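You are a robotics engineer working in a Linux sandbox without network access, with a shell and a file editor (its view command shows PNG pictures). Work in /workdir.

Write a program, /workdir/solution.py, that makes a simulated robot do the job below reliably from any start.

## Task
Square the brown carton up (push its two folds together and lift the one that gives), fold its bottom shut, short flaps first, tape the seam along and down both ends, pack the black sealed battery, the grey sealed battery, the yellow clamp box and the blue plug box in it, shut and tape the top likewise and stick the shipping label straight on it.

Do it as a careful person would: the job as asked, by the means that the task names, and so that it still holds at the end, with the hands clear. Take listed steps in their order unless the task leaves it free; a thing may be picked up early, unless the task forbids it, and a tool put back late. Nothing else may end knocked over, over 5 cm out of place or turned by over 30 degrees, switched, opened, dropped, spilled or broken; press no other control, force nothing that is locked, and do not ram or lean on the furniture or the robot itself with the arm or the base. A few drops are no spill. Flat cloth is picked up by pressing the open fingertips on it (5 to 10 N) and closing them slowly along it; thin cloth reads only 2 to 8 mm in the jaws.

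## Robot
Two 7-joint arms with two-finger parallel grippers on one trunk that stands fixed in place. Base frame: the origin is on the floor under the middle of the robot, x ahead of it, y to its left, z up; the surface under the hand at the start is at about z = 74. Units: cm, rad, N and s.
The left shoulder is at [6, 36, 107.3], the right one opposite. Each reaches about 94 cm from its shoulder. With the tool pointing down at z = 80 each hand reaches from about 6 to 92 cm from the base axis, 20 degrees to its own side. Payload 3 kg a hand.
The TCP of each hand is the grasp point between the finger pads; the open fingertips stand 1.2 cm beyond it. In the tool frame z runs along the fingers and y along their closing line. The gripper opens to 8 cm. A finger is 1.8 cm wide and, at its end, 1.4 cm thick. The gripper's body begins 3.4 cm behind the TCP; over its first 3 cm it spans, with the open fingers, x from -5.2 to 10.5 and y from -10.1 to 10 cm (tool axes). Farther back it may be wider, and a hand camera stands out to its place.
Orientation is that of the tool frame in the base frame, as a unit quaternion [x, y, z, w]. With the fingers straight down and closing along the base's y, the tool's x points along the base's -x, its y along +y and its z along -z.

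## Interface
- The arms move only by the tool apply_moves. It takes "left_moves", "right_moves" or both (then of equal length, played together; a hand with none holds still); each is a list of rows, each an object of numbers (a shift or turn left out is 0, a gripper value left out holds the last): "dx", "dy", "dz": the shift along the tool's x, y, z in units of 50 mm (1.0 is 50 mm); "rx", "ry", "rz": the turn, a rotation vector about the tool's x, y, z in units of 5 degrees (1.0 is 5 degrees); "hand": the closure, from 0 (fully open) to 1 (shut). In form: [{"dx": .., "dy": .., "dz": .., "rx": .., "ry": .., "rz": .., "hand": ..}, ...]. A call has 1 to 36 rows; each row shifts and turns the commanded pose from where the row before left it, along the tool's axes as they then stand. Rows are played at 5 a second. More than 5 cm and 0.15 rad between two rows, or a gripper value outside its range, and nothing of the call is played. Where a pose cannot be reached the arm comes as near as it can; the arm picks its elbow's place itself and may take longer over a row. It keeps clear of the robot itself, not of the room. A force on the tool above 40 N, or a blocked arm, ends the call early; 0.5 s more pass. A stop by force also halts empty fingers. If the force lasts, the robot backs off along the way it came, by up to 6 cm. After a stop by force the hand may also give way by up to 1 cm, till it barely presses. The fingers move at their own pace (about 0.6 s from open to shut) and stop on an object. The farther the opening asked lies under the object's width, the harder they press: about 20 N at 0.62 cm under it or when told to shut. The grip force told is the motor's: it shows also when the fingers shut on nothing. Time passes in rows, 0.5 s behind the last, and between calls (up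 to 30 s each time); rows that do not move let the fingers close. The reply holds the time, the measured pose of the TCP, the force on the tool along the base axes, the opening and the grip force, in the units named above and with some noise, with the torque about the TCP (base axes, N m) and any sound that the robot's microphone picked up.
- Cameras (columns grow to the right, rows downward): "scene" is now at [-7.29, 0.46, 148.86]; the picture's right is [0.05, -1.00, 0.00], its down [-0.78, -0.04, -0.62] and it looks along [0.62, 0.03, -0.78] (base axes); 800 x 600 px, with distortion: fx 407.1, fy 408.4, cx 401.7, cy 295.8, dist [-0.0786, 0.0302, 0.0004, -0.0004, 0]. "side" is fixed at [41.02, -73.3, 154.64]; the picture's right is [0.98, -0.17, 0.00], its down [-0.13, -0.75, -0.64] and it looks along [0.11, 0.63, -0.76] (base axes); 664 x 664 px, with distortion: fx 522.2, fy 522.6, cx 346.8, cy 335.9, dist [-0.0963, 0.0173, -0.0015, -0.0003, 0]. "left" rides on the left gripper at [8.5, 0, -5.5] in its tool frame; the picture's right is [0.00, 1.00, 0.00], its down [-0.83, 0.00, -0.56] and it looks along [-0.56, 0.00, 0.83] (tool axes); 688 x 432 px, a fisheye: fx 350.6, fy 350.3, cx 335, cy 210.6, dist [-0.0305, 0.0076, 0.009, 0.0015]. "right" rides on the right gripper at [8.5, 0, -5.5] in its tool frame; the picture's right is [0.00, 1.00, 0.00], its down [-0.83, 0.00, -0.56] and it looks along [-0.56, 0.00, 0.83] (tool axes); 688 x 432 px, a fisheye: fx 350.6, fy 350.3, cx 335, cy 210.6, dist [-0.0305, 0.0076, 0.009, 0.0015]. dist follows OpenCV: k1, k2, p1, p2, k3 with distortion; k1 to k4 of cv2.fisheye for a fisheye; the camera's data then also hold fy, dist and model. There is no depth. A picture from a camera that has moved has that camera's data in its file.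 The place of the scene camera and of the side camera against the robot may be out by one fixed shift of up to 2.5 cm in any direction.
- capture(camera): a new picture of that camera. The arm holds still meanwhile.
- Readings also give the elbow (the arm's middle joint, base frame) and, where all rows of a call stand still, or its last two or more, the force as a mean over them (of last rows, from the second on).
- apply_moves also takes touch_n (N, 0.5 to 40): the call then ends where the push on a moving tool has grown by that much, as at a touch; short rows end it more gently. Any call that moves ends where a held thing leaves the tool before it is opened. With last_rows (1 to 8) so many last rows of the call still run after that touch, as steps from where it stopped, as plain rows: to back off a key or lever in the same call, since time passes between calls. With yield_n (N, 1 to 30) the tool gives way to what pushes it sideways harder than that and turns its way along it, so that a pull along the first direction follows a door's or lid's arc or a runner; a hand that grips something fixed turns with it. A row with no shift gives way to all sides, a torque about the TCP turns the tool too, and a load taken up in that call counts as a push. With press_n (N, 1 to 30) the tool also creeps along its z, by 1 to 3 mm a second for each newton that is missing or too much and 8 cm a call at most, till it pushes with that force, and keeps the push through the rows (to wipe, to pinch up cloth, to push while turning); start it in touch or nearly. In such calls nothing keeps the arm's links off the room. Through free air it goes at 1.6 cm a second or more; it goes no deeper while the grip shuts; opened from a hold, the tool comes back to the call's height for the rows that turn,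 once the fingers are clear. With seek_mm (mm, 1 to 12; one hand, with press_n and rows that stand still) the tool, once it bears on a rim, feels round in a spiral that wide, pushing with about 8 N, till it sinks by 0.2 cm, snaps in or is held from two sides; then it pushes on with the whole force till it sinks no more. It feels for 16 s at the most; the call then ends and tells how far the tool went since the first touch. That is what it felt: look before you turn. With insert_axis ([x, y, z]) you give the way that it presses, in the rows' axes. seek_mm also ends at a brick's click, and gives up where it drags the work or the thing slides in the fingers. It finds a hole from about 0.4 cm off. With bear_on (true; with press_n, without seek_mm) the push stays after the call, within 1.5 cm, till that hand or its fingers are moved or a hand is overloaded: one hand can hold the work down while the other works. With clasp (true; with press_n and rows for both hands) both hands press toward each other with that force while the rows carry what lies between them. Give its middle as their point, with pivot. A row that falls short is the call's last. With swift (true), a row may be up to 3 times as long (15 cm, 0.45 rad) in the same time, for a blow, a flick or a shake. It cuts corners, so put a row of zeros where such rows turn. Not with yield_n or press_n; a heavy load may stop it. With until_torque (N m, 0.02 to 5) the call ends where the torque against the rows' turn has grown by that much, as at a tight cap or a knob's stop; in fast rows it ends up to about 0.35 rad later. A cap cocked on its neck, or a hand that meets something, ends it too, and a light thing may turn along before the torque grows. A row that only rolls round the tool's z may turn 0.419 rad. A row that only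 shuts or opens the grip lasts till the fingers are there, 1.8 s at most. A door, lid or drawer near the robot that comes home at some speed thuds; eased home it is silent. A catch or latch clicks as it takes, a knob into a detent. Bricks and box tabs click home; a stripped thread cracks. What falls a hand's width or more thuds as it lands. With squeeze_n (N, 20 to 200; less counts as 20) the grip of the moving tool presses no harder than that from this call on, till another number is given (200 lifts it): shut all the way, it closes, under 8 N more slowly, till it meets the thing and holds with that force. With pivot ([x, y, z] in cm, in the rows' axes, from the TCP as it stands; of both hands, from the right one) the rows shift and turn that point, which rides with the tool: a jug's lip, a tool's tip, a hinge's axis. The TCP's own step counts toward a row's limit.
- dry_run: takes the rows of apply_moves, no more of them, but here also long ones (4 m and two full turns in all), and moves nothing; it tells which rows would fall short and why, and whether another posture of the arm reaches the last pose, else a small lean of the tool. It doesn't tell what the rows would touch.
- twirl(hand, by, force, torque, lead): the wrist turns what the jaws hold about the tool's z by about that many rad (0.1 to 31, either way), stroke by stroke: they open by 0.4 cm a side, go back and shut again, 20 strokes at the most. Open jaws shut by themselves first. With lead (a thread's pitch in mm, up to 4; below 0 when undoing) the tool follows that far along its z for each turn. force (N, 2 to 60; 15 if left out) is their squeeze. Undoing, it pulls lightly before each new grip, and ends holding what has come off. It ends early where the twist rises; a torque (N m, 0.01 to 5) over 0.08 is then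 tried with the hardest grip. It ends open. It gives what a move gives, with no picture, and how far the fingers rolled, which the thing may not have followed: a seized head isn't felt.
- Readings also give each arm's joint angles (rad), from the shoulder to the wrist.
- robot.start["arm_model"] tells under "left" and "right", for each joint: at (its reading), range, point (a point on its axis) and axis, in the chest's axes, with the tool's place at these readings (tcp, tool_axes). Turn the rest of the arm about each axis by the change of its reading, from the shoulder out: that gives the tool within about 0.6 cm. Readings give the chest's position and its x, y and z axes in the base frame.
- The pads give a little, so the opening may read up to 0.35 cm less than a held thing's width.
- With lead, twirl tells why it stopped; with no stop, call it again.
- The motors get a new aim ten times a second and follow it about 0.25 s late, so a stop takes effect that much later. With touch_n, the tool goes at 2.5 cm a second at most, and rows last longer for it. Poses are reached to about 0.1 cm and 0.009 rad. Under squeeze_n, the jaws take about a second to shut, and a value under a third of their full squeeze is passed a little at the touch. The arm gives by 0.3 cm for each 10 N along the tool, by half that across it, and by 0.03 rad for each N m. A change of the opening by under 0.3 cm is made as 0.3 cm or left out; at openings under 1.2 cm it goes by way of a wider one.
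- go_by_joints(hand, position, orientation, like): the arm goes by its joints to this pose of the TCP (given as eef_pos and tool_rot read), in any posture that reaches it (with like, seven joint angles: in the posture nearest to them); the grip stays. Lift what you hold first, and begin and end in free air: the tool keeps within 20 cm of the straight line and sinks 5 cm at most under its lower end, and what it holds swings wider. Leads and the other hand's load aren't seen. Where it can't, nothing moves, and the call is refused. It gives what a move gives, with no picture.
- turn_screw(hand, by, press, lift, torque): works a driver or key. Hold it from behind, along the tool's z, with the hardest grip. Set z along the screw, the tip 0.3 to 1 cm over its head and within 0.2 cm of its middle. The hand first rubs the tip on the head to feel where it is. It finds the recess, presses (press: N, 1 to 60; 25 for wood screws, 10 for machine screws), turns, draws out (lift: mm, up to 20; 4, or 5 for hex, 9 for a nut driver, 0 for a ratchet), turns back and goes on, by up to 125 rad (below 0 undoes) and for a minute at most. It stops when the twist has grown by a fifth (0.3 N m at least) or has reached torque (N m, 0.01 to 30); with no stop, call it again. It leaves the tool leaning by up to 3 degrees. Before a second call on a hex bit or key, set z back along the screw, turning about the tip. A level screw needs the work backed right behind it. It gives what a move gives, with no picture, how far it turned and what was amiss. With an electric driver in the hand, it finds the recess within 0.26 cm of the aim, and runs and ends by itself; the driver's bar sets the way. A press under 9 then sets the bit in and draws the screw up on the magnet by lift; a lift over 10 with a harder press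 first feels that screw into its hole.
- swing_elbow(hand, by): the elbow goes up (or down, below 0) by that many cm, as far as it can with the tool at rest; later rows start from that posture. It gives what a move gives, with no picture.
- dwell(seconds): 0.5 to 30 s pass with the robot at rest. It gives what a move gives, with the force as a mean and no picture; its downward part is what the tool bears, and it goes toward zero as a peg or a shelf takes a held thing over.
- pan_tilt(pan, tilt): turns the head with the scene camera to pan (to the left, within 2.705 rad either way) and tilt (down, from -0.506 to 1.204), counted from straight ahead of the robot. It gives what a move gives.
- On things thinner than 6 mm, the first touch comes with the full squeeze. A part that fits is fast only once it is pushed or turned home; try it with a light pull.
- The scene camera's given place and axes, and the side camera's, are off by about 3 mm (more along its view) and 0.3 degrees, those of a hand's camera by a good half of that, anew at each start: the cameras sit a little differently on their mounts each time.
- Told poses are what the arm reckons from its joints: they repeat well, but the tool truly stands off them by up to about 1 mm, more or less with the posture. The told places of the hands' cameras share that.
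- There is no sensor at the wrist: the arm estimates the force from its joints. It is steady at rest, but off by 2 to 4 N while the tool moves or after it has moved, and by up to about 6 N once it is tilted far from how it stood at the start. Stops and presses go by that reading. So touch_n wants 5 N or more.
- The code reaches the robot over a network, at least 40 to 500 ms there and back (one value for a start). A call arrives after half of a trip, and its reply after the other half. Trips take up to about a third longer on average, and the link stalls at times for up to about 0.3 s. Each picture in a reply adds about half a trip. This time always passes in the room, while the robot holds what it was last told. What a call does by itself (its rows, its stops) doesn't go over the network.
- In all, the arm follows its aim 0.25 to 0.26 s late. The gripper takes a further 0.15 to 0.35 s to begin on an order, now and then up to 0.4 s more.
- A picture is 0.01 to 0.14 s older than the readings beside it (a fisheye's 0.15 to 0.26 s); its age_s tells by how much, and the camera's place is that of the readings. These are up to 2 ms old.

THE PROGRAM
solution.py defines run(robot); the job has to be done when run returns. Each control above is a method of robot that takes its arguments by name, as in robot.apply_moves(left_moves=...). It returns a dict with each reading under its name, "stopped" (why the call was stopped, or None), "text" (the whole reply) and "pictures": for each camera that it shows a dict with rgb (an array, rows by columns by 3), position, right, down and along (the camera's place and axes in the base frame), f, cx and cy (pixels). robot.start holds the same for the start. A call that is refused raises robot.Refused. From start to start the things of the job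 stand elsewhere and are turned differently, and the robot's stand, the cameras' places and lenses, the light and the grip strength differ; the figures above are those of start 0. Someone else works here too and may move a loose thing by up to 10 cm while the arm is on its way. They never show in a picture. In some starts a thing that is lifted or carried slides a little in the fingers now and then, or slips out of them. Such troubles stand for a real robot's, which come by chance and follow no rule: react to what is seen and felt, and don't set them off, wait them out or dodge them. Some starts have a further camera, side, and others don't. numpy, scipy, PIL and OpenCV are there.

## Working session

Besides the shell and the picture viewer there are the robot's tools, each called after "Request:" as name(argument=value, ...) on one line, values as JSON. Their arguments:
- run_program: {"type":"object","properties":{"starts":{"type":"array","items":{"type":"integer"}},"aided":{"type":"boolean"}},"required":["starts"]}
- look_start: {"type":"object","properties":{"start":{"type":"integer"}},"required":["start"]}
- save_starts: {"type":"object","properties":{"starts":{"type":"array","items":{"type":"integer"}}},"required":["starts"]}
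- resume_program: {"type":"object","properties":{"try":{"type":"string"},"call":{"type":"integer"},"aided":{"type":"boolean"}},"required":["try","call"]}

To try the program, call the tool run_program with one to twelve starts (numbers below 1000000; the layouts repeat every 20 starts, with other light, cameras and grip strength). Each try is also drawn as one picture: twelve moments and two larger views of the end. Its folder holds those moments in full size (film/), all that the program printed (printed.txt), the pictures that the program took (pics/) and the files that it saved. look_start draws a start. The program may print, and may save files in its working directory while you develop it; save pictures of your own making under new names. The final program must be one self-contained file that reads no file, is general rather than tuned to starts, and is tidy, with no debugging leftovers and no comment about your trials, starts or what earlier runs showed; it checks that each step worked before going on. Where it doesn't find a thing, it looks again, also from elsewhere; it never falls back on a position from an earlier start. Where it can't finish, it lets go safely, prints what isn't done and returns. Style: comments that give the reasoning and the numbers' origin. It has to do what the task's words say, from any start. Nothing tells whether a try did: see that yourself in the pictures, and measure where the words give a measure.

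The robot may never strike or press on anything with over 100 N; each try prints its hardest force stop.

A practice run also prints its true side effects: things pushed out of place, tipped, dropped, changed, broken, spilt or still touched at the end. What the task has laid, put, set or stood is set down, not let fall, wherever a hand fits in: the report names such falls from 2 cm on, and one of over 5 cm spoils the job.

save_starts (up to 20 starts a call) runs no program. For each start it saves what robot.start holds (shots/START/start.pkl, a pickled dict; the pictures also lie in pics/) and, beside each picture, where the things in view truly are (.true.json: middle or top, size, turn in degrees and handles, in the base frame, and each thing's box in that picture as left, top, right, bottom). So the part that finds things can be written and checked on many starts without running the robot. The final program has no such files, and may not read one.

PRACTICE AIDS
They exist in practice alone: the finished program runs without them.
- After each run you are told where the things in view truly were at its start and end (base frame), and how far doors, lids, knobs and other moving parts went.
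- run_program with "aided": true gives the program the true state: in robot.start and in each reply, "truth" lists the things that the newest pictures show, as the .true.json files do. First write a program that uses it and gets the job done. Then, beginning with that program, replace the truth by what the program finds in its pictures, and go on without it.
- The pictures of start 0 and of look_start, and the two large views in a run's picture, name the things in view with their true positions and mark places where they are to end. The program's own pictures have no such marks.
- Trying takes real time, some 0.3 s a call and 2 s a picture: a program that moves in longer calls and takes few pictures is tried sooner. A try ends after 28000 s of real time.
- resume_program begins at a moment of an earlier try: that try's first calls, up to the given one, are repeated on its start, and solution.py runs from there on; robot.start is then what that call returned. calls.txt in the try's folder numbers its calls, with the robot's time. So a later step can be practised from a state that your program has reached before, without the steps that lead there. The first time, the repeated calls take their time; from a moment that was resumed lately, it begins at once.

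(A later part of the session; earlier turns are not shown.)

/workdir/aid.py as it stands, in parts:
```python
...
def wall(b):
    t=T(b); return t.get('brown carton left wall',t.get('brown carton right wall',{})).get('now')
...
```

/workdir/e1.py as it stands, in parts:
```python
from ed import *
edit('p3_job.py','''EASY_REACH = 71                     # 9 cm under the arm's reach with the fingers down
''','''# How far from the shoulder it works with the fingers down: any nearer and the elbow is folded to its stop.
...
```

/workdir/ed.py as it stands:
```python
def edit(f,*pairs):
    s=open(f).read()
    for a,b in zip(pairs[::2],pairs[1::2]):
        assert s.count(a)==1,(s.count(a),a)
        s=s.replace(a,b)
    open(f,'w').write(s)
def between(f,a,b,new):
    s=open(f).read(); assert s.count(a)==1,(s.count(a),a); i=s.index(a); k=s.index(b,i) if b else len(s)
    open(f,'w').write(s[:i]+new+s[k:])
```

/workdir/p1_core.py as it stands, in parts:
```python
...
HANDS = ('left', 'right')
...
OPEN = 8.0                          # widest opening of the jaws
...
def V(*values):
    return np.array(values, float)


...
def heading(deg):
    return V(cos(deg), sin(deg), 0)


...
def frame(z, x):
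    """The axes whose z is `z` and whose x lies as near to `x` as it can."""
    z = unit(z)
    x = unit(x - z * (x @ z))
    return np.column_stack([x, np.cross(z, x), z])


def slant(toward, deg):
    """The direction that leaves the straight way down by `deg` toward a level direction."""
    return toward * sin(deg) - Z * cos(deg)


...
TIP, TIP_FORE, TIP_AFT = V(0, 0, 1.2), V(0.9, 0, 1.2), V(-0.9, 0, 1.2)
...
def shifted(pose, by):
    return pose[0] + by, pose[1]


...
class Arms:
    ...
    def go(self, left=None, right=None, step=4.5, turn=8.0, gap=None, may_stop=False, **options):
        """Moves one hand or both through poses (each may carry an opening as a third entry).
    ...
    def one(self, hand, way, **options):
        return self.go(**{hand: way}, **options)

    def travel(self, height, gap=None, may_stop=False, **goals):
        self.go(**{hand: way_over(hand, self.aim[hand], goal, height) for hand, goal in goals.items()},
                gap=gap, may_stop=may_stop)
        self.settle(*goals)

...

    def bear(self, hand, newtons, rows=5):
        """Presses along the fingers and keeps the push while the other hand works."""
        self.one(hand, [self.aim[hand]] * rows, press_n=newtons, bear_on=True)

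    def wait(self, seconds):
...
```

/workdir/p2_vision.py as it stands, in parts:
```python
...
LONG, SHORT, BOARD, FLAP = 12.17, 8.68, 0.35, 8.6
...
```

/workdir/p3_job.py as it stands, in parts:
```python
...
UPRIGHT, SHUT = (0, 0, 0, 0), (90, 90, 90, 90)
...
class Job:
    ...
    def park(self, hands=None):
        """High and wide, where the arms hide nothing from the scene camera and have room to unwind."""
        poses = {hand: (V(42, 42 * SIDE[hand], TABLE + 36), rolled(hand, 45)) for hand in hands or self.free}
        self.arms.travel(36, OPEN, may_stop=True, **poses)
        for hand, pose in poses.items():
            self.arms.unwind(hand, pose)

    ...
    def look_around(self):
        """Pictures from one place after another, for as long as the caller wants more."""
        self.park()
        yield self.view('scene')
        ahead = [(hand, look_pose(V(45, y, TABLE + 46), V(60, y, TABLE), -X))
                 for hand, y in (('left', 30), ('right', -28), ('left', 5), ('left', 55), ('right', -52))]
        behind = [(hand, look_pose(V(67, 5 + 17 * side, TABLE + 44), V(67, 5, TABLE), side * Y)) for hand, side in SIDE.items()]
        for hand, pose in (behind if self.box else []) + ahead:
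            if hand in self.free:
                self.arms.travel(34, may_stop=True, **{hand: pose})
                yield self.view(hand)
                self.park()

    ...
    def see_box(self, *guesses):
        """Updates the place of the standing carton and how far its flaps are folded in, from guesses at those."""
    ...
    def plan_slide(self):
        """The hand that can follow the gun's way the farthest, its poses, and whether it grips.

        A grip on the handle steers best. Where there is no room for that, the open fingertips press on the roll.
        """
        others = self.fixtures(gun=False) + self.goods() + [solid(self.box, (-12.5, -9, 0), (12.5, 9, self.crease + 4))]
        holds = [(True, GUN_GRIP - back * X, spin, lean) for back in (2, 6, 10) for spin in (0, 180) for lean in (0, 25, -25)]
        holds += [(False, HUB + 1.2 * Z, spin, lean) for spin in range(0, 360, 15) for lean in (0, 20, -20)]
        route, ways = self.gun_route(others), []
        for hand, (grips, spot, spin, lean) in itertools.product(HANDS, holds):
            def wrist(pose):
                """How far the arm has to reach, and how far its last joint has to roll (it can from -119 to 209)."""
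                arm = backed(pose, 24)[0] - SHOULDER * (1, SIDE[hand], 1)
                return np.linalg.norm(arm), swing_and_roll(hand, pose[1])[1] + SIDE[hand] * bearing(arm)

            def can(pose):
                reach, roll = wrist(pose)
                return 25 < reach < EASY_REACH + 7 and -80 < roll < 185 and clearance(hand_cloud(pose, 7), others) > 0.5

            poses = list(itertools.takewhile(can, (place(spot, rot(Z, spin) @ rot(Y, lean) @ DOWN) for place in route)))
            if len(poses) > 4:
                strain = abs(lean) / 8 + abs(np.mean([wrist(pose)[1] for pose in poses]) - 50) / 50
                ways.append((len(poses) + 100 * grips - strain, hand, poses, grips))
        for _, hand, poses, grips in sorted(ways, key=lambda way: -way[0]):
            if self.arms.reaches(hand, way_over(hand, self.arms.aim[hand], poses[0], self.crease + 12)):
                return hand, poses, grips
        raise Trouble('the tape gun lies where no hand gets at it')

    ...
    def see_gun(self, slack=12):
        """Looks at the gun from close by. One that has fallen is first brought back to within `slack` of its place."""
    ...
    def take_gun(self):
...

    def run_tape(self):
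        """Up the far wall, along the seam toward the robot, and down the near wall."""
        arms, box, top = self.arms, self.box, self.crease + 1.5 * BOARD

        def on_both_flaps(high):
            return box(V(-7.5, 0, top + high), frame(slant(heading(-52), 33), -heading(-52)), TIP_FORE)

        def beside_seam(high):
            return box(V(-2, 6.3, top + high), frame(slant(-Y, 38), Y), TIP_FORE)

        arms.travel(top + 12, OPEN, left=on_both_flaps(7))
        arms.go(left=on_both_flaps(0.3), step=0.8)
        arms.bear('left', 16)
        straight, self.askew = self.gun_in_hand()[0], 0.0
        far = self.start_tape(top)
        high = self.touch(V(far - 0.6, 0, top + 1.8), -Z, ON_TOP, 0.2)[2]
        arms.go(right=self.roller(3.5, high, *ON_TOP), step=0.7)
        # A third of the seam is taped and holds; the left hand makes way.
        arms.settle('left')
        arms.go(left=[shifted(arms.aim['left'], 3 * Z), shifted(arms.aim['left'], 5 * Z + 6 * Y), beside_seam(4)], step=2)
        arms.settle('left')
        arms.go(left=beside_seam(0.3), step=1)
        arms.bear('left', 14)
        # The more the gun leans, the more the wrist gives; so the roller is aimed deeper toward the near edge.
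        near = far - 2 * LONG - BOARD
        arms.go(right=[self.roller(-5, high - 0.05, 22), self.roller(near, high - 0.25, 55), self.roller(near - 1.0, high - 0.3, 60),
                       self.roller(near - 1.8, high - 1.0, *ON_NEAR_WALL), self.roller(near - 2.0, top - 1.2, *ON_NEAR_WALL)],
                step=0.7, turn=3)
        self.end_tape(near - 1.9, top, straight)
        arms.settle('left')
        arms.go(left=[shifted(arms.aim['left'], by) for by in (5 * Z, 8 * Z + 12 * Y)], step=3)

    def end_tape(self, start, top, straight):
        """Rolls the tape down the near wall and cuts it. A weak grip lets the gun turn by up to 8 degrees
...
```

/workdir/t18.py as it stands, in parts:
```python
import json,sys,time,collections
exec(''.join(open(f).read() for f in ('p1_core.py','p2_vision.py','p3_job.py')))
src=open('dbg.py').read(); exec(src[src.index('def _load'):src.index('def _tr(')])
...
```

View /workdir/v/a.png

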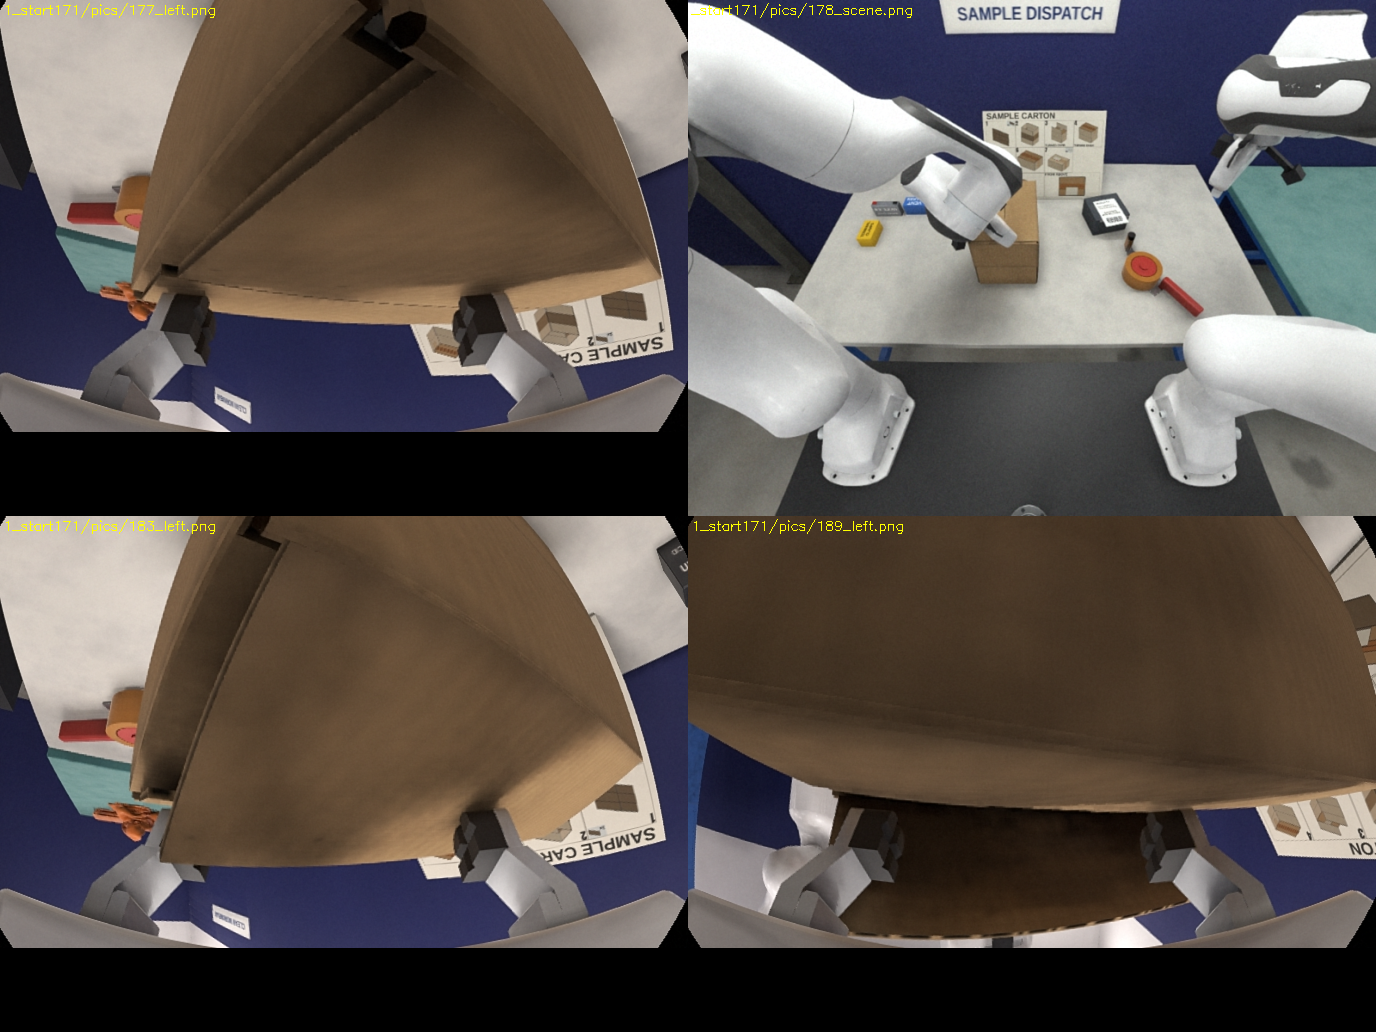

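```bash
cd /workdir && cat > e14.py <<'E'
from ed import *
edit('p1_core.py',
'''    def bear(self, hand, newtons, rows=5):
        """Presses along the fingers and keeps the push while the other hand works."""
        self.one(hand, [self.aim[hand]] * rows, press_n=newtons, bear_on=True)
''',
'''    def bear(self, hand, newtons, rows=5, along=None):
        """Presses along the fingers, or along the given direction, and keeps the push while the other hand works."""
        way = {} if along is None else {'insert_axis': (self.aim[hand][1].T @ along).tolist()}
        self.one(hand, [self.aim[hand]] * rows, press_n=newtons, bear_on=True, **way)
''')
edit('p3_job.py',
'''    def run_tape(self):
        """Up the far wall, along the seam toward the robot, and down the near wall."""
        arms, box, top = self.arms, self.box, self.crease + 1.5 * BOARD

        def on_both_flaps(high):
            return box(V(-7.5, 0, top + high), frame(slant(heading(-52), 33), -heading(-52)), TIP_FORE)

        def beside_seam(high):
            return box(V(-2, 6.3, top + high), frame(slant(-Y, 38), Y), TIP_FORE)

        arms.travel(top + 12, OPEN, left=on_both_flaps(7))
        arms.go(left=on_both_flaps(0.3), step=0.8)
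        arms.bear('left', 16)
        straight,''',
'''    def hold_shut(self):
        """The open left fingers press both long flaps down.

        That may shove the carton by a centimetre, which is about as far as the roller may run
        off the seam, so the carton is looked at afterwards.
        """
        arms, top = self.arms, self.crease + 1.5 * BOARD

        def on_both_flaps(high):
            return self.box(V(-7.5, 0, top + high), frame(slant(heading(-52), 33), -heading(-52)), TIP_FORE)

        arms.travel(top + 12, OPEN, left=on_both_flaps(7))
        arms.go(left=on_both_flaps(0.3), step=0.8)
        arms.bear('left', 16)
        self.free = ('right',)
        self.see_box(SHUT)
        self.park()

    def run_tape(self):
        """Up the far wall, along the seam toward the robot, and down the near wall."""
        arms, top = self.arms, self.crease + 1.5 * BOARD

        def beside_seam(high):
            return self.box(V(-2, 6.3, top + high), frame(slant(-Y, 38), Y), TIP_FORE)

        straight,''',
'''        arms.bear('left', 14)
''',
'''        arms.bear('left', 14, along=-Z)                     # along the fingers it would push the carton aside
''',
'''        arms.go(left=[shifted(arms.aim['left'], by) for by in (5 * Z, 8 * Z + 12 * Y)], step=3)
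''',
'''        arms.go(left=[shifted(arms.aim['left'], by) for by in (5 * Z, 8 * Z + 12 * Y)], step=3)
        self.free = HANDS
''',
'''            self.park()
            if not laid:
                self.take_gun()
''',
'''            self.park()
            if not laid:
                if self.home:                               # it may take either hand to fetch the gun
                    self.see_gun()
                    self.park()
                self.hold_shut()
                self.take_gun()
''',
"itertools.product(HANDS, holds)", "itertools.product(self.free, holds)")
E
PYTHONPATH=. python3 e14.py; sed -n '/def once/,/self.attempt(once/p' p3_job.py; sed -n '330,550p' p2_vision.py;  ./mk last=4 129_start171 4
```

```text
        def once():
            self.park()
            if not laid:
                if self.home:                               # it may take either hand to fetch the gun
                    self.see_gun()
                    self.park()
                self.hold_shut()
                self.take_gun()
                self.run_tape()
                self.return_gun()
            self.see_gun(3.5)
            self.park()
            if not laid and not self.taped():
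                raise Trouble('the tape does not lie along the whole seam and down both ends')

        def look_again():
            nonlocal laid
            self.see_box(self.flaps, (50, 50, 89, 89), SHUT)
            laid = min(self.flaps[:2]) > 70 and self.taped()
            self.find_gun()

        self.attempt(once, look_again, 5)

def spots(view, kind, height, blur, within, count):
    """The places where the colour is densest, taken to lie at that height over the table."""
    dense = cv2.GaussianBlur(plan_of(view, view.colour(kind)[0]) * within, (0, 0), 2 * blur)
    found = []
    while len(found) < count and dense.max() > 0.2:
        spot = PLAN[np.unravel_index(dense.argmax(), dense.shape)]
        found.append(spot + (view.eye[:2] - spot) * height / (view.eye[2] - TABLE))
        dense[np.linalg.norm(PLAN - spot, axis=2) < 4 * blur] = 0
    return found


# ------------------------------------------------------------------------------ the things

# Colour, length, width and height of the goods.
GOODS = {'yellow clamp box': ('yellow', 8.5, 5.0, 4.0), 'blue plug box': ('blue', 8.0, 4.5, 4.5),
         'black sealed battery': ('black', 9.7, 4.3, 5.2), 'grey sealed battery': ('grey', 9.7, 2.5, 5.2)}
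TERMINALS = 0.6                     # they stand out of a battery's top by this much

# The carton: half its length and width to the middle of the board, the board and a flap's width.
LONG, SHORT, BOARD, FLAP = 12.17, 8.68, 0.35, 8.6
# The height of the short flaps' creases when it stands on its open top flaps, and on its shut bottom.
ON_FLAPS, ON_BOTTOM = 18.3, 9.95
# Flat or as a tube its frame lies in the middle of the long wall that is on the table, with x
# toward the fold that has to be lifted. The upper layer's slots lie one short wall from the other fold.
FLAT = block((-11.9, -13.7, 0), (29.1, 13.7, 0.9))
SLOT = 2 * SHORT - LONG

# The red parts of the lying tape gun: the handle and the roll's hub. On its other side a plate hides some of both.
HUB = V(3.62, 1.02, 5.55)
HANDLE, HUB_FACE = block((-15.2, -2.8, 1.4), (-2.3, -0.85, 4.4)), disc(HUB, 3.75)
GUN = {1: np.concatenate([HANDLE, HUB_FACE]),
       -1: np.concatenate([np.minimum(HANDLE, (-4, 9, 9)), np.maximum(HUB_FACE[1:], (-9, 1.9, 0))])}
# That plate, and the roll of tape with the stretch that runs from it to the roller.
PLATE = np.array([[(-4.2, 1.9, 0), (6.8, 1.9, 0), (15.4, -6, 0), (-4.2, -3.6, 0)]])
ROLL_MIDDLE = HUB - 2.6 * Z
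ROLL = np.concatenate([disc(ROLL_MIDDLE + 2.4 * Z, 5), disc(ROLL_MIDDLE - 2.4 * Z, 5), [face(V(7.3, 4.4, 0.55), V(7.9, -8.5, 0), 4.8 * Z)],
                       [face(ROLL_MIDDLE + 5 * heading(a) - 2.4 * Z, 2.59 * heading(a + 105), 4.8 * Z) for a in range(0, 360, 30)]])
# How a fallen gun can rest: its side (0 on edge, with the plate toward -y), its turn, and the height of its roll's middle.
# On edge it stands on the roll and the handle's end, on the roll and the head, or on the handle's end and the head.
RESTS = ((1, np.eye(3), 2.95), (-1, rot(X, 180), 2.85), (0, rot(Y, -20) @ rot(X, -90), 5), (0, rot(Y, 40) @ rot(X, -90), 5),
         (0, rot(Y, 186) @ rot(X, -90), 6.1))
# The label lies on its feeder, x pointing away from its free end.
LABEL_HIGH = 7.5
LABEL = np.array([face(V(-5.7, -3.8, 0), 11.4 * X, 7.6 * Y)])
# The face of the instruction card leans back from its foot.
LEAFLET = np.array([face(V(0, -21, 0), 42 * Y, V(15.7, 0, 26.5))])
FEEDER = block((-3.0, -5.9, 0), (8.3, 5.9, LABEL_HIGH))


def tube(numbers):
    """The carton lying with open ends: x, y, yaw and the angle of its short walls."""
    angle = np.clip(numbers[3], 0, 140)
    rise = (2 * SHORT - BOARD) * V(cos(angle), 0, sin(angle)) + 2 * BOARD * Z
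    near, along, deep = V(-LONG - BOARD / 2, -13.55, 0), (2 * LONG + BOARD) * X, 27.1 * Y
    return Place(*numbers[:3]).point([face(near, along, deep), face(near + rise, along, deep),
                                      face(near, rise, deep), face(near + along, rise, deep)])


def carton(numbers, crease):
    """The standing carton: x, y, yaw, its skew, and how far the flaps at +y, -y, +x and -x are folded in."""
    a, b = LONG + BOARD / 2, SHORT + BOARD / 2
    faces = [face(V(-a, -b, 0), 2 * a * X, 2 * b * Y)]
    for (out, along, far, half, high), fold in zip(((Y, X, b, a, crease + BOARD), (-Y, X, b, a, crease + BOARD),
                                                    (X, Y, a, b, crease), (-X, Y, a, b, crease)), numbers[4:]):
        faces.append(face(far * out - half * along, 2 * half * along, high * Z))
        half -= 0.4
        faces.append(face((far - 0.1) * out - half * along + high * Z, 2 * half * along,
                          FLAP * (Z * cos(fold) - out * sin(fold))))
    faces = np.array(faces)
    faces[..., 0] += faces[..., 1] * sin(numbers[3])
    return Place(*numbers[:3]).point(faces)


class Item:
    """One of the goods as it lies: `size` is along its place's x, along its y, and upward."""

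    def __init__(self, name, place, size):
        self.name, self.place, self.size = name, place, size

    def faces(self):
        return self.place.point(item_faces(self.size))


def item_faces(size):
    return block((-size[0] / 2, -size[1] / 2, 0), (size[0] / 2, size[1] / 2, size[2]))


def see_item(views, name, starts):
    """Tries the three faces it may lie on; the one it is meant to stand on wins a near tie."""
    kind, long, wide, high = GOODS[name]
    best, best_fit = None, 0.0
    for size, doubt in (((long, wide, high), 0), ((long, high, wide), 0.08), ((max(wide, high), min(wide, high), long), 0.12)):
        place, fit = match(views, kind, item_faces(size), starts)
        if fit - doubt > best_fit:
            best, best_fit = Item(name, place, size), fit - doubt
        if best_fit > 0.9:
            break
    return best, best_fit


def search_item(view, name, within):
    found = [see_item([view], name, [(*spot, yaw) for yaw in (0, 60, 120)])
             for spot in spots(view, GOODS[name][0], 2.5, 1.5, within, 3)]
    return max(found + [(None, 0.0)], key=lambda pair: pair[1])


def search_flat(view, within):
    """The flat carton, turned the way its dark slots tell."""
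    middle = FLAT.mean((0, 1))
    spot = spots(view, 'brown', 0.9, 7, within, 1)
    if not spot:
        return None, 0.0
    place, fit = match([view], 'brown', FLAT - middle * X, [(*spot[0], yaw) for yaw in (0, 60, 120)], (3, 3, 16))
    ways = [Place(*(place.origin - middle[0] * heading(yaw))[:2], wrap(yaw)) for yaw in (place.yaw, place.yaw + 180)]

    def slot_depth(way):
        lines = [[(SLOT + du, v, 1.3) for v in (-12, -10, -8, -6, 6, 8, 10, 12)] for du in np.arange(-2, 2.1, 0.2)]
        light = sample(view.light, view.project(way.point(lines))).mean(1)
        return np.median(light) - light.min()

    return max(ways, key=slot_depth), fit


def see_gun_at(view, near):
    """The round hub fits whichever way the gun is turned, so the fit counts only as far as the handle shows.

    With the plate on top, a third of the outline is the plate's and not quite where the shape has it.
    """
    place, fit = match([view], 'red', GUN[near.side] * (1, near.side, 1), [(near.x, near.y, near.yaw)])
    fit *= 1 if near.side > 0 else 1.5
    place = Place(place.x, place.y, place.yaw, near.side)
    return place, fit * np.nan_to_num(view.share('red', place.point([(x, -1.83, 4) for x in np.arange(-14.5, -5, 0.5)])))


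def search_gun(view, within):
    """Tries each way of resting where its tape, its hub or its handle may show. On edge, its place is its roll's."""
    def worth(rest, numbers):
        def placed(faces):
            return Place(*numbers).point((faces - ROLL_MIDDLE) @ rest[1].T + rest[2] * Z)

        from_hub = Place(*numbers).local(view.eye) @ rest[1][:, 2] > 0
        hub, plate = placed(HUB_FACE - 5.2 * Z * (not from_hub)), [] if from_hub else [placed(PLATE)]
        return (overlap([view], 'tape', placed(ROLL), [hub, *plate]) / 2       # its gloss makes the tape the worse witness
                + overlap([view], 'red', np.concatenate([placed(HANDLE), hub]), plate))

    starts = [(*(spot + ahead * heading(yaw)[:2]), yaw) for kind, ahead in (('tape', 0), ('red', 0), ('red', 12.5))
              for spot in spots(view, kind, 5, 2, within, 2) for yaw in range(-180, 180, 15)]
    if not starts:
        return None, 0.0
    found = [(*climb(lambda p: worth(rest, p), start, (2, 2, 12), 2), rest)
             for rest in RESTS for start in sorted(starts, key=lambda start: worth(rest, start))[-3:]]
    (x, y, yaw), area, (side, _, _) = max(found, key=lambda one: one[1])
    if side:
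        return see_gun_at(view, Place(*(V(x, y) - Place(0, 0, yaw, side).point(HUB)[:2]), wrap(yaw), side))
    return Place(x, y, yaw, 0), area / 65               # about that much shows from any side


def see_label(views, starts):
    """The label on its feeder: a white patch in a dark block."""
    def worth(numbers):
        place = Place(*numbers)
        return overlap(views, 'black', place.point(FEEDER)) - 2 * overlap(views, 'black', place.point(LABEL + LABEL_HIGH * Z))

    rough = max((climb(worth, start, (2, 2, 12)) for start in starts), key=lambda found: found[1])[0]
    numbers, support = refine(views, 'white', standing(LABEL + LABEL_HIGH * Z), rough, (2, 2, 15))
    return Place(*numbers), support


def search_label(view, within):
    found = [see_label([view], [(spot[0] + dx, spot[1], yaw) for dx in (-3, 2) for yaw in (-25, 0, 25)])
             for spot in spots(view, 'black', 5, 4, within, 3)]
    return max(found + [(None, 0.0)], key=lambda pair: pair[1])


def table_edges(view):
    """The rectangle (front, back, right, left) that holds the most light grey and the least else."""
    bare = (np.abs(view.red) < 0.09) & (np.abs(view.yellow) < 0.09) & (view.light > -0.42)
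    votes = plan_of(view, bare.astype(np.float32)) - 0.45
    rows, columns = slice(None), slice(*np.searchsorted(PLAN_Y, (-55, 55)))

    def best_run(values):
        sums = np.r_[0, np.cumsum(values)]
        end = int((sums - np.minimum.accumulate(sums)).argmax())
        return slice(int(sums[:end + 1].argmin()), end)

    for _ in range(2):
        rows = best_run((votes[:, columns] - 0.1).sum(1))
        columns = best_run(votes[rows].sum(0))
    if rows.stop - rows.start < 80 or columns.stop - columns.start < 160:
        return None
    return PLAN_X[rows.start], PLAN_X[rows.stop - 1], PLAN_Y[columns.start], PLAN_Y[columns.stop - 1]


def on_table(edges, margin=0.0):
    front, back, right, left = edges
    return ((PLAN[..., 0] > front + margin) & (PLAN[..., 0] < back - margin)
            & (PLAN[..., 1] > right + margin) & (PLAN[..., 1] < left - margin))


def hidden_by(view, faces, margin):
    """The cells of the plan that this shape hides from the view."""
    points = faces.reshape(-1, 3)
    shadow = view.eye + (points - view.eye) * ((TABLE - view.eye[2]) / (points[:, 2:] - view.eye[2]))
    return footprint(shadow, margin)


def footprint(points, margin=0.0):
    """The cells of the plan within `margin` of the points' convex hull."""
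    cells = (np.reshape(points, (-1, 3))[:, 1::-1] - (PLAN_Y[0], PLAN_X[0])) * 2
    mask = np.ones(PLAN.shape[:2], np.uint8)
    cv2.fillConvexPoly(mask, cv2.convexHull(np.round(cells).astype(np.int32)), 0)
    return cv2.distanceTransform(mask, cv2.DIST_L2, 5) <= 2 * margin


def search_leaflet(view, edges):
    """The instruction card stands at the back of the table, cream against the table and the wall."""
    shape = standing(LEAFLET)
    starts = [(x, y, 0) for x in np.arange(55, edges[1] - 10, 8) for y in np.arange(edges[2] + 20, edges[3] - 19, 10)]
    starts.sort(key=lambda start: -overlap([view], 'cream', shape(start)))
    return match([view], 'cream', LEAFLET, starts[:3], (4, 4, 8))
try 129_start171 call 135
```

Request:
resume_program(try="129_start171", call=135, aided=true)

```text
start 171: the program ran to its end; ended at 460 s after 68 calls; force stops 0; side effects: none; picture: runs/132_start171/film.png
truly, at the start (base frame, cm): brown carton middle [43.7, 6.8, 74.2], turned -93.0 degrees; black sealed battery middle [67.1, 30.3, 76.9], turned 137.0 degrees; brown carton inside top [39.2, 7.0, 82.8], turned -93.0 degrees; grey sealed battery middle [50.6, 23.6, 76.9], turned -164.0 degrees; yellow clamp box middle [66.5, 14.9, 76.0], turned -17.0 degrees; blue plug box middle [42.3, 37.5, 76.2], turned 81.0 degrees; shipping label middle [62.0, -25.7, 81.5], turned -76.0 degrees; brown carton back top flap middle [52.3, -10.6, 75.2], turned to 0.0 degrees (shut 90.0, open 0.0); brown carton back wall middle [42.9, -10.2, 75.2], turned to 178.0 degrees (shut 90.0, open 0.0); label feeder middle [64.5, -25.1, 77.7], turned -76.0 degrees; brown carton front top flap middle [53.1, 6.4, 74.2], turned to 0.0 degrees (shut 90.0, open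 0.0); brown carton left top flap middle [52.8, 9.9, 74.9], turned to 0.0 degrees (shut 90.0, open 0.0); brown carton back bottom flap middle [33.6, -9.8, 75.2], turned to 0.0 degrees (shut 90.0, open 0.0); carton leaflet middle [85.7, -4.7, 87.3], turned -89.0 degrees; brown carton left wall middle [43.9, 10.3, 74.9], turned to 2.0 degrees (shut 90.0, open 0.0); red tape gun middle [39.5, -35.6, 76.9], turned 35.0 degrees
truly, at the end (base frame, cm): brown carton middle [51.6, 15.7, 87.6], turned -178.0 degrees; black sealed battery middle [72.5, 30.7, 76.9], turned 96.0 degrees; brown carton inside top [51.9, 7.0, 92.1], turned -178.0 degrees; grey sealed battery middle [69.1, 51.1, 76.9], turned 90.0 degrees; yellow clamp box middle [58.1, 54.0, 76.0], turned 0.0 degrees; blue plug box middle [70.9, 40.9, 76.2], turned 90.0 degrees; shipping label middle [62.0, -25.7, 81.5], turned -76.0 degrees; brown carton right bottom flap middle [43.8, 6.6, 92.3], turned to 90.0 degrees (shut 90.0, open 0.0); brown carton left bottom flap middle [59.6, 7.4, 92.3], turned to 90.0 degrees (shut 90.0, open 0.0); brown carton right wall middle [39.5, 6.6, 87.6], turned to 88.4 degrees (shut 90.0, open 0.0); brown carton left wall middle [63.9, 7.4, 87.6], turned to 88.4 degrees (shut 90.0, open 0.0); brown carton back bottom flap middle [51.6, 2.6, 92.7], turned to 90.1 degrees (shut 90.0, open 0.0); brown carton front bottom flap middle [51.8, 11.4, 92.7], turned to 90.3 degrees (shut 90.0, open 0.0); brown carton back wall middle [51.8, -1.7, 87.6], turned to 91.6 degrees (shut 90.0, open 0.0); brown carton right top flap middle [39.5, 6.6, 78.7], turned to 0.0 degrees (shut 90.0, open 0.0); brown carton left top flap middle [63.9, 7.4, 78.7], turned to 0.0 degrees (shut 90.0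, open 0.0)
truly, parts that move: brown carton back top flap turns from 90 (shut) to 0 (open) degrees: 0 at the start, 0 to 2.9 on the way, 1.2 at the end; brown carton back wall turns from 90 (shut) to 0 (open) degrees: 178 at the start, 91.6 to 178 on the way, 91.6 at the end; brown carton front top flap turns from 90 (shut) to 0 (open) degrees: 0 at the start, -0.3 to 1.9 on the way, 0.6 at the end; brown carton left top flap turns from 90 (shut) to 0 (open) degrees: 0 at the start, 0 to 0 on the way, 0 at the end; brown carton back bottom flap turns from 90 (shut) to 0 (open) degrees: 0 at the start, 0 to 90.3 on the way, 90.1 at the end; brown carton left wall turns from 90 (shut) to 0 (open) degrees: 2 at the start, 2 to 88.4 on the way, 88.4 at the end; brown carton front bottom flap turns from 90 (shut) to 0 (open) degrees: 53 at the start, 53 to 90.3 on the way, 90.3 at the end; brown carton right bottom flap turns from 90 (shut) to 0 (open) degrees: 88.5 at the start, 88.5 to 90 on the way, 90 at the end
```

```bash
cd /workdir && ./ls_ 132 200 | head -80; ls runs | tail -20
```

```text
## 132_start171 0
129_start171
129_start172
129_start174
129_start176
129_start177
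129_start179
130_start180
130_start182
130_start185
130_start188
130_start189
130_start190
130_start191
130_start193
130_start194
130_start195
130_start196
130_start198
131_start171
132_start171
```

```bash
cd /workdir && cat mk && wc -l p1_core.py p2_vision.py p3_job.py && sed -n '/def hold_shut/,/def take_gun/p' p3_job.py
```

```text
#!/usr/bin/env python3
"""mk [final] | mk [last=N] [run step]"""
import sys,json,glob
a=sys.argv[1:]; src=''.join(open('/workdir/'+f).read() for f in ('p1_core.py','p2_vision.py','p3_job.py'))
if a!=['final']:
    last=99; res=None
    ex=open('/workdir/'+a.pop(0)[2:]).read() if a and a[0].startswith('x=') else ''
    if a and a[0].startswith('last='): last=int(a.pop(0)[5:])
    if a:
        d=glob.glob('/workdir/runs/'+a[0]+'*')[0]; res=[r for r in map(json.loads,open(d+'/steps.jsonl')) if r['step']==int(a[1])][0]
        c=[l.split() for l in open(d+'/calls.txt') if l[0].isdigit()]
        print('try',d.split('/')[-1],'call',[l[0] for l in c if float(l[1])<=res['t']+.051 and l[3]!='dry_run'][-1])
    src+=open('/workdir/dbg.py').read()+'inf = math.inf\nRESUME = %r\nLAST = %d\n'%(res,last)
    if ex: src+=ex+'\ndef run(robot):\n    j=Job(robot); _job[0]=j; vars(j).update(_load(RESUME["state"])); experiment(j,j.arms)\n'
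compile(src,'s','exec'); open('/workdir/solution.py','w').write(src)
   292 p1_core.py
   550 p2_vision.py
  1325 p3_job.py
  2167 total
    def hold_shut(self):
        """The open left fingers press both long flaps down.

        That may shove the carton by a centimetre, which is about as far as the roller may run
        off the seam, so the carton is looked at afterwards.
        """
        arms, top = self.arms, self.crease + 1.5 * BOARD

        def on_both_flaps(high):
            return self.box(V(-7.5, 0, top + high), frame(slant(heading(-52), 33), -heading(-52)), TIP_FORE)

        arms.travel(top + 12, OPEN, left=on_both_flaps(7))
        arms.go(left=on_both_flaps(0.3), step=0.8)
        arms.bear('left', 16)
        self.free = ('right',)
        self.see_box(SHUT)
        self.park()

    def run_tape(self):
        """Up the far wall, along the seam toward the robot, and down the near wall."""
        arms, top = self.arms, self.crease + 1.5 * BOARD

        def beside_seam(high):
            return self.box(V(-2, 6.3, top + high), frame(slant(-Y, 38), Y), TIP_FORE)

        straight, self.askew = self.gun_in_hand()[0], 0.0
        far = self.start_tape(top)
        high = self.touch(V(far - 0.6, 0, top + 1.8), -Z, ON_TOP, 0.2)[2]
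        arms.go(right=self.roller(3.5, high, *ON_TOP), step=0.7)
        # A third of the seam is taped and holds; the left hand makes way.
        arms.settle('left')
        arms.go(left=[shifted(arms.aim['left'], 3 * Z), shifted(arms.aim['left'], 5 * Z + 6 * Y), beside_seam(4)], step=2)
        arms.settle('left')
        arms.go(left=beside_seam(0.3), step=1)
        arms.bear('left', 14, along=-Z)                     # along the fingers it would push the carton aside
        # The more the gun leans, the more the wrist gives; so the roller is aimed deeper toward the near edge.
        near = far - 2 * LONG - BOARD
        arms.go(right=[self.roller(-5, high - 0.05, 22), self.roller(near, high - 0.25, 55), self.roller(near - 1.0, high - 0.3, 60),
                       self.roller(near - 1.8, high - 1.0, *ON_NEAR_WALL), self.roller(near - 2.0, top - 1.2, *ON_NEAR_WALL)],
                step=0.7, turn=3)
        self.end_tape(near - 1.9, top, straight)
        arms.settle('left')
        arms.go(left=[shifted(arms.aim['left'], by) for by in (5 * Z, 8 * Z + 12 * Y)], step=3)
        self.free = HANDS

    def end_tape(self, start, top, straight):
        """Rolls the tape down the near wall and cuts it. A weak grip lets the gun turn by up to 8 degrees
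        each time the roller is pressed on, so its handle is looked at before and after."""
        arms = self.arms
        self.askew = self.gun_in_hand()[0] - straight
        arms.listen()
        # The tape sticks on only if the roller meets the wall within about 2 cm of where it left the top.
        for depth in (0.8, 0.3, 1.3):
            arms.go(right=[self.roller(start, high, *ON_NEAR_WALL) for high in (self.roller_at()[2], top - depth)], step=0.7)
            (x, _, _), firm = self.feel(V(start, 0, top - depth), X, ON_NEAR_WALL, 0.4, 1.5)
            if 'rip' in arms.listen():
                break
        reckoned = self.roller_at()
        level = 2 * top - depth - reckoned[2]               # the aim that puts the sagging roller level with the top
        self.askew = self.gun_in_hand()[0] - straight
        # A weak grip creeps under the load, so the hand then follows it up on the way down.
        x += self.roller_at()[0] - reckoned[0] + (0 if firm else 0.4)
        arms.go(right=self.roller(x, level - 6.3, *ON_NEAR_WALL), step=0.7, turn=3)
        arms.listen()
        # The blade meets the wall at a lean of 43 degrees. Tilting on about the blade draws the tape over its teeth.
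        for off, lean in ((0, 43), (0.3, 40), (0.9, 37), (1.6, 34), (2.4, 33)):
            arms.go(right=self.roller(x - off, level - 6.3, lean), step=0.7, turn=3)
            if 'snap' in arms.listen():
                break
        # Tape that is not quite through parts as the gun goes sideways, while the left hand still holds the carton.
        arms.go(right=[self.roller(x - 3.6, top - 6, 38), self.roller(x - 4.6, top - 5, 35, -5, 4, 14)], step=1)
        # So near the shoulder, the hand would tip through the line of its forearm if it weren't yawed first.
        arms.go(right=[self.roller(-17, top - 4, 35, -14, 16, 28), self.roller(-8, 12, 42, -23, 50, 22)], step=3)

    def taped(self):
        """Looks at the seam and at 4.5 cm of each end wall below it.

        The tape is glossy, so its own colour varies; but it is always redder than the card beside it, by 0.12 or more.
        """
        top, redder = self.crease + 1.5 * BOARD, []
        self.see_box(SHUT)
        self.arms.travel(top + 12, may_stop=True,
                         **{hand: self.box(V(16 * end, 3 * end, top + 10), frame(-Z, end * X)) for hand, end in SIDE.items()})
        for hand, end in SIDE.items():
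            view = self.view(hand)
            line = V(*[(end * x, 0, top) for x in range(12)], *[(end * (LONG + BOARD / 2), 0, top - z) for z in (1.5, 2.5, 3.5, 4.5)])
            on, beside = (sample(view.red, view.project(self.box.point([line + y * Y for y in ys]))).mean(0)
                          for ys in ((-1.2, -0.6, 0.6, 1.2), (-4.4, -3.8, 3.8, 4.4)))
            redder += list(on - beside)
        return min(redder) > 0.06

    def tape(self):
        """If the gun slips out on its way back, it is fetched, and the seam is taped again only if that is needed."""
        self.home, laid = None, False

        def once():
            self.park()
            if not laid:
                if self.home:                               # it may take either hand to fetch the gun
                    self.see_gun()
                    self.park()
                self.hold_shut()
                self.take_gun()
                self.run_tape()
                self.return_gun()
            self.see_gun(3.5)
            self.park()
            if not laid and not self.taped():
                raise Trouble('the tape does not lie along the whole seam and down both ends')

        def look_again():
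            nonlocal laid
            self.see_box(self.flaps, (50, 50, 89, 89), SHUT)
            laid = min(self.flaps[:2]) > 70 and self.taped()
            self.find_gun()

        self.attempt(once, look_again, 5)

    # -------------------------------------------------------------------------- packing

    def put_in(self, item, end, lean, opening):
        arms, (long, wide, high) = self.arms, item.size

        def inside(x, height, lean=0, y=PACK_Y):
            return self.box(V(x, y, height), rot(Y, -lean) @ frame(-Z, Y))

        # As far toward the end as the hand's body (10.3 to each side, 3.4 up) stays 0.4 cm off the wall.
        x = end * (11.6 - 10.3 * cos(lean) + 3.4 * sin(lean))
        down = FLOOR + (high - GRIP_DEPTH) * cos(lean) + wide / 2 * sin(lean)
        above, low = FLOOR + high + TERMINALS + 2, 4.1
        # The item passes the right wall's edge with 1 cm to spare; only then does the camera need room at the left flap.
        entry, passed = long / 2 - 7.5, self.crease + high - GRIP_DEPTH - 0.6
        if not self.carry(item, inside(0, 27, y=entry)):
            return
        if not arms.go(left=[inside(0, passed, y=entry), inside(0, passed - 1, y=-3.2), inside(0, 11, y=-3.2),
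                             inside(end * 0.8, above + 1.5)], step=2, may_stop=True):
            arms.go(left=[inside(x, down + 2, end * lean), inside(x, down - 0.05, end * lean)], step=0.4, turn=3, touch_n=12)
        if arms.pose('left')[0][2] > TABLE + down + 1.6 and self.still_holds(item):
            raise Trouble('the %s does not go into the carton' % item.name)
        del self.put_back['left']
        if not self.holds(item):
            return
        # Opening slowly lets a leaning item settle onto its base.
        arms.go(left=[(*arms.aim['left'], gap) for gap in np.linspace(wide, min(OPEN, wide + (3 if lean else 1)), 4)])
        arms.go(left=[inside(x, above + 0.6, end * lean), inside(-end * 0.9, above)], step=1, turn=5)
        if opening is not None:
            arms.jaws(0, 'left')
            if lean > 10:
                arms.go(left=inside(-end * 0.9, low), step=0.5, touch_n=12)
            else:       # it stands too near the middle for upright fingers to get behind it
                arms.go(left=[inside(-end * 3.1, above - 0.4, -end * 20), inside(-end * 3.1, low + 1.1, -end * 20),
                              inside(-end, low + 0.7)], step=0.5, turn=4, touch_n=15)
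            blocked = arms.go(left=inside(end * 1.3, low, -4 if lean > 10 else 0), step=0.5, turn=4, touch_n=20)
            if opening and not blocked:
                arms.go(left=[(*arms.aim['left'], gap) for gap in np.linspace(0.8, opening, 10)])
                arms.jaws(4, 'left')
        arms.go(left=[inside(0, above), inside(0, 11, y=-3.3), inside(0, 27, y=-3.3)], step=3)

    def count_in(self):
        """Measures the area in the carton where no card shows from above, at the height of the goods' tops.

        If that has grown by a good part of the next item's smallest side, the item is in.
        """
        self.arms.travel(27, OPEN, left=self.box(V(0, 1, 27), frame(-Z, Y)))
        grid = [(x, y, 4.5) for x in np.arange(-11.5, 11.6, 0.5) for y in np.arange(-8, 8.1, 0.5)]
        before, self.filled = self.filled, (1 - self.view('left').share('brown', self.box.point(grid))) * len(grid) / 4
        for name in [name for name, *_ in PACKING if name in self.items][:1]:
            if self.filled - before > 0.4 * GOODS[name][1] * min(GOODS[name][2:]):
                del self.items[name]

    def pack_item(self, name, end, lean, opening):
        for _ in range(5):
            local, item = self.pick(name), self.items[name]
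            if abs(local[1][2, 0]) > 0.1:                   # taken at a slant, it would not go in upright
                self.set_aside(name, local, self.kept_free())
                continue
            self.put_in(item, end, lean, opening)
            self.count_in()
            if name not in self.items:
                return
            self.find_item(name)
        raise Trouble('the %s could not be packed' % name)

    def pack(self):
        """The right hand holds its flap out of the way, and the carton with it, while the left one packs.

        It needs 52 degrees to keep clear of the left hand. A flap that springs back from there by more
        than about 15 degrees slowly tips the empty carton, so it is first bent well beyond.
        """
        self.spread_flap(72, 52)
        at_rest = self.flaps
        self.see_box((0, -52, 0, 0))
        self.flaps = at_rest
        self.count_in()
        for name, *how in PACKING:
            if name in self.items:
                self.pack_item(name, *how)
        self.release_flap(52)

    # -------------------------------------------------------------------------- labelling

    @staticmethod
    def on_label_end(place, deg, gap, lean, lift=0.0):
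        """The inner finger's pad at the label's near end, while that end is bent up by `deg`.

        The end stands 3.8 cm out over the feeder's lip. The place is that of the label's middle.
        """
        axes = frame(slant(X, lean), -Y)
        across = X * cos(lean) + Z * sin(lean)
        return (*place(V(-1.9 - 3.8 * cos(deg), 0, 3.8 * sin(deg) + lift) + gap / 2 * across + 0.4 * axes[:, 2], axes), gap)

    def take_label(self):
        arms = self.arms
        for _ in range(4):
            arms.travel(24, OPEN, right=look_pose(self.label.point((-9, -3, 30)), self.label.point((0, 0, LABEL_HIGH)), -X - Y))
            view, before = self.view('right'), self.label
            place, fit = see_label([view], [(before.x, before.y, before.yaw)])
            self.label = place if fit > 0.55 else self.find('label', lambda view: search_label(view, on_table(self.edges)), view)
            if fit > 0.55 and place.apart(before) < 3:
                break
        else:
            raise Trouble('the label was not seen clearly')

        def end(deg, gap, lean=27):
            return self.on_label_end(self.label, deg, gap, lean, LABEL_HIGH)

        # One finger lifts the free end while the other hovers over the label; then they close on it.
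        # The hand leans less at first, or its body would brush the tape gun.
        forward, level = self.label.axes[:, 0], end(0, 5.7, 20)
        arms.travel(16, 5.7, right=shifted(level, 4 * Z - 3 * forward))
        arms.go(right=[shifted(level, -3 * forward), shifted(level, -0.9 * forward)], step=1)
        # The white end is hard to see against the table, so the finger feels for it.
        arms.go(right=shifted(level, 0.4 * forward), step=0.08, touch_n=5)
        miss = np.clip((arms.pose('right')[0] - level[0]) @ forward - 0.05, -0.6, 0.3)
        self.label = Place(*self.label.point(miss * X)[:2], self.label.yaw)
        arms.go(right=[shifted(end(*point), 0.1 * forward) for point in ((15, 5.7, 23), (30, 5.7, 27))], step=0.5)
        arms.go(right=[end(*point) for point in ((33, 4.6), (40, 3.2), (50, 2.2), (58, 1.2), (63, 0.3), (63, 0), (63, 0))])
        arms.jaws(0, 'right', squeeze_n=40)
        held = arms.aim['right']
        arms.go(right=[shifted(held, ahead * forward + up * Z) for ahead, up in ((1, 2), (2, 5), (2, 9), (0, 14))], step=1.2)
        bed = cloud(((-1, -3, LABEL_HIGH), (5, 3, LABEL_HIGH)))
        if self.view('right').share('white', self.label.point(bed)) > 0.6:
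            raise Trouble('the label is still on its feeder')

    def stick_label(self):
        arms, top = self.arms, self.crease + 1.5 * BOARD
        self.park()
        self.attempt(self.take_label, self.see_box)
        place = Place(*self.box.point(LABEL_AT)[:2], self.box.yaw)

        def hanging(x, high, lean):
            return place(V(x, 0, top + high), frame(slant(X, lean), -Y))

        # The far end touches first, and the rest is rolled down from it.
        arms.go(right=hanging(1, 13, 40), step=3)
        arms.go(right=[hanging(0, 8, 40), hanging(-2.5, 5.5, 35), hanging(-3.5, 3.3, 27)], step=1)
        arms.go(right=[self.on_label_end(place, *point, top) for point in
                       ((63, 1.5, 24), (63, 3, 19), (60, 4.5, 14), (56, 6, 9), (52, 7.5, 4), (48, 7.5, 0), (42, 7.5, -4))])
        arms.go(right=self.on_label_end(place, 33, 7.5, -4, top), step=0.2)
        # The outer finger presses the label down at its far end, in its middle and at its near end.
        pressing = arms.aim['right']
        for back in (0, 3.8, 7.5):
            spot = shifted(pressing, -back * place.axes[:, 0])
            if back:
                arms.go(right=[shifted(arms.aim['right'], 0.7 * Z), shifted(spot, 0.5 * Z)], step=0.5)
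            arms.go(right=shifted(spot, -1.0 * Z), step=0.15, touch_n=10)
        arms.go(right=hanging(0, 14, 0), step=3)
        views = self.watch(self.box.point(top * Z))
        (_, _, yaw), fit = refine(views, 'white', standing(LABEL + top * Z), (place.x, place.y, place.yaw), (2, 2, 15),
                                  (2, 1.2, 0.8, 0.5, 0.35))
        if fit < 0.4 or abs(yaw - place.yaw) > 6:           # its outer edge is hard to tell from the light table behind it
            raise Trouble('the label is not seen to lie flat and straight on the carton')

    # -------------------------------------------------------------------------- the whole

    def steps(self):
        def step(work, look_again):
            return lambda: self.attempt(work, look_again)

        return [('finding the things', self.survey),
                ('squaring the carton up', step(self.square, self.see_table)),
                ('standing it up', self.stand_up),
                ('folding the bottom', self.fold_bottom),
                ('taping the bottom', self.tape),
                ('turning the carton over', self.turn_upright),
                ('packing it', step(self.pack, self.see_box)),
                ('folding the top', self.shut),
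                ('taping the top', self.tape),
                ('sticking the label on', self.stick_label),
                ('taking the hands away', self.park)]


def run(robot):
    job = Job(robot)
    steps = job.steps()
    for done, (_, step) in enumerate(steps):
        try:
            step()
        except Exception as why:                            # whatever went wrong, nothing is left in the hands
            job.let_go()
            print('Stopped: %s. Not done: %s.' % (why, ', '.join(name for name, _ in steps[done:])))
            return
```

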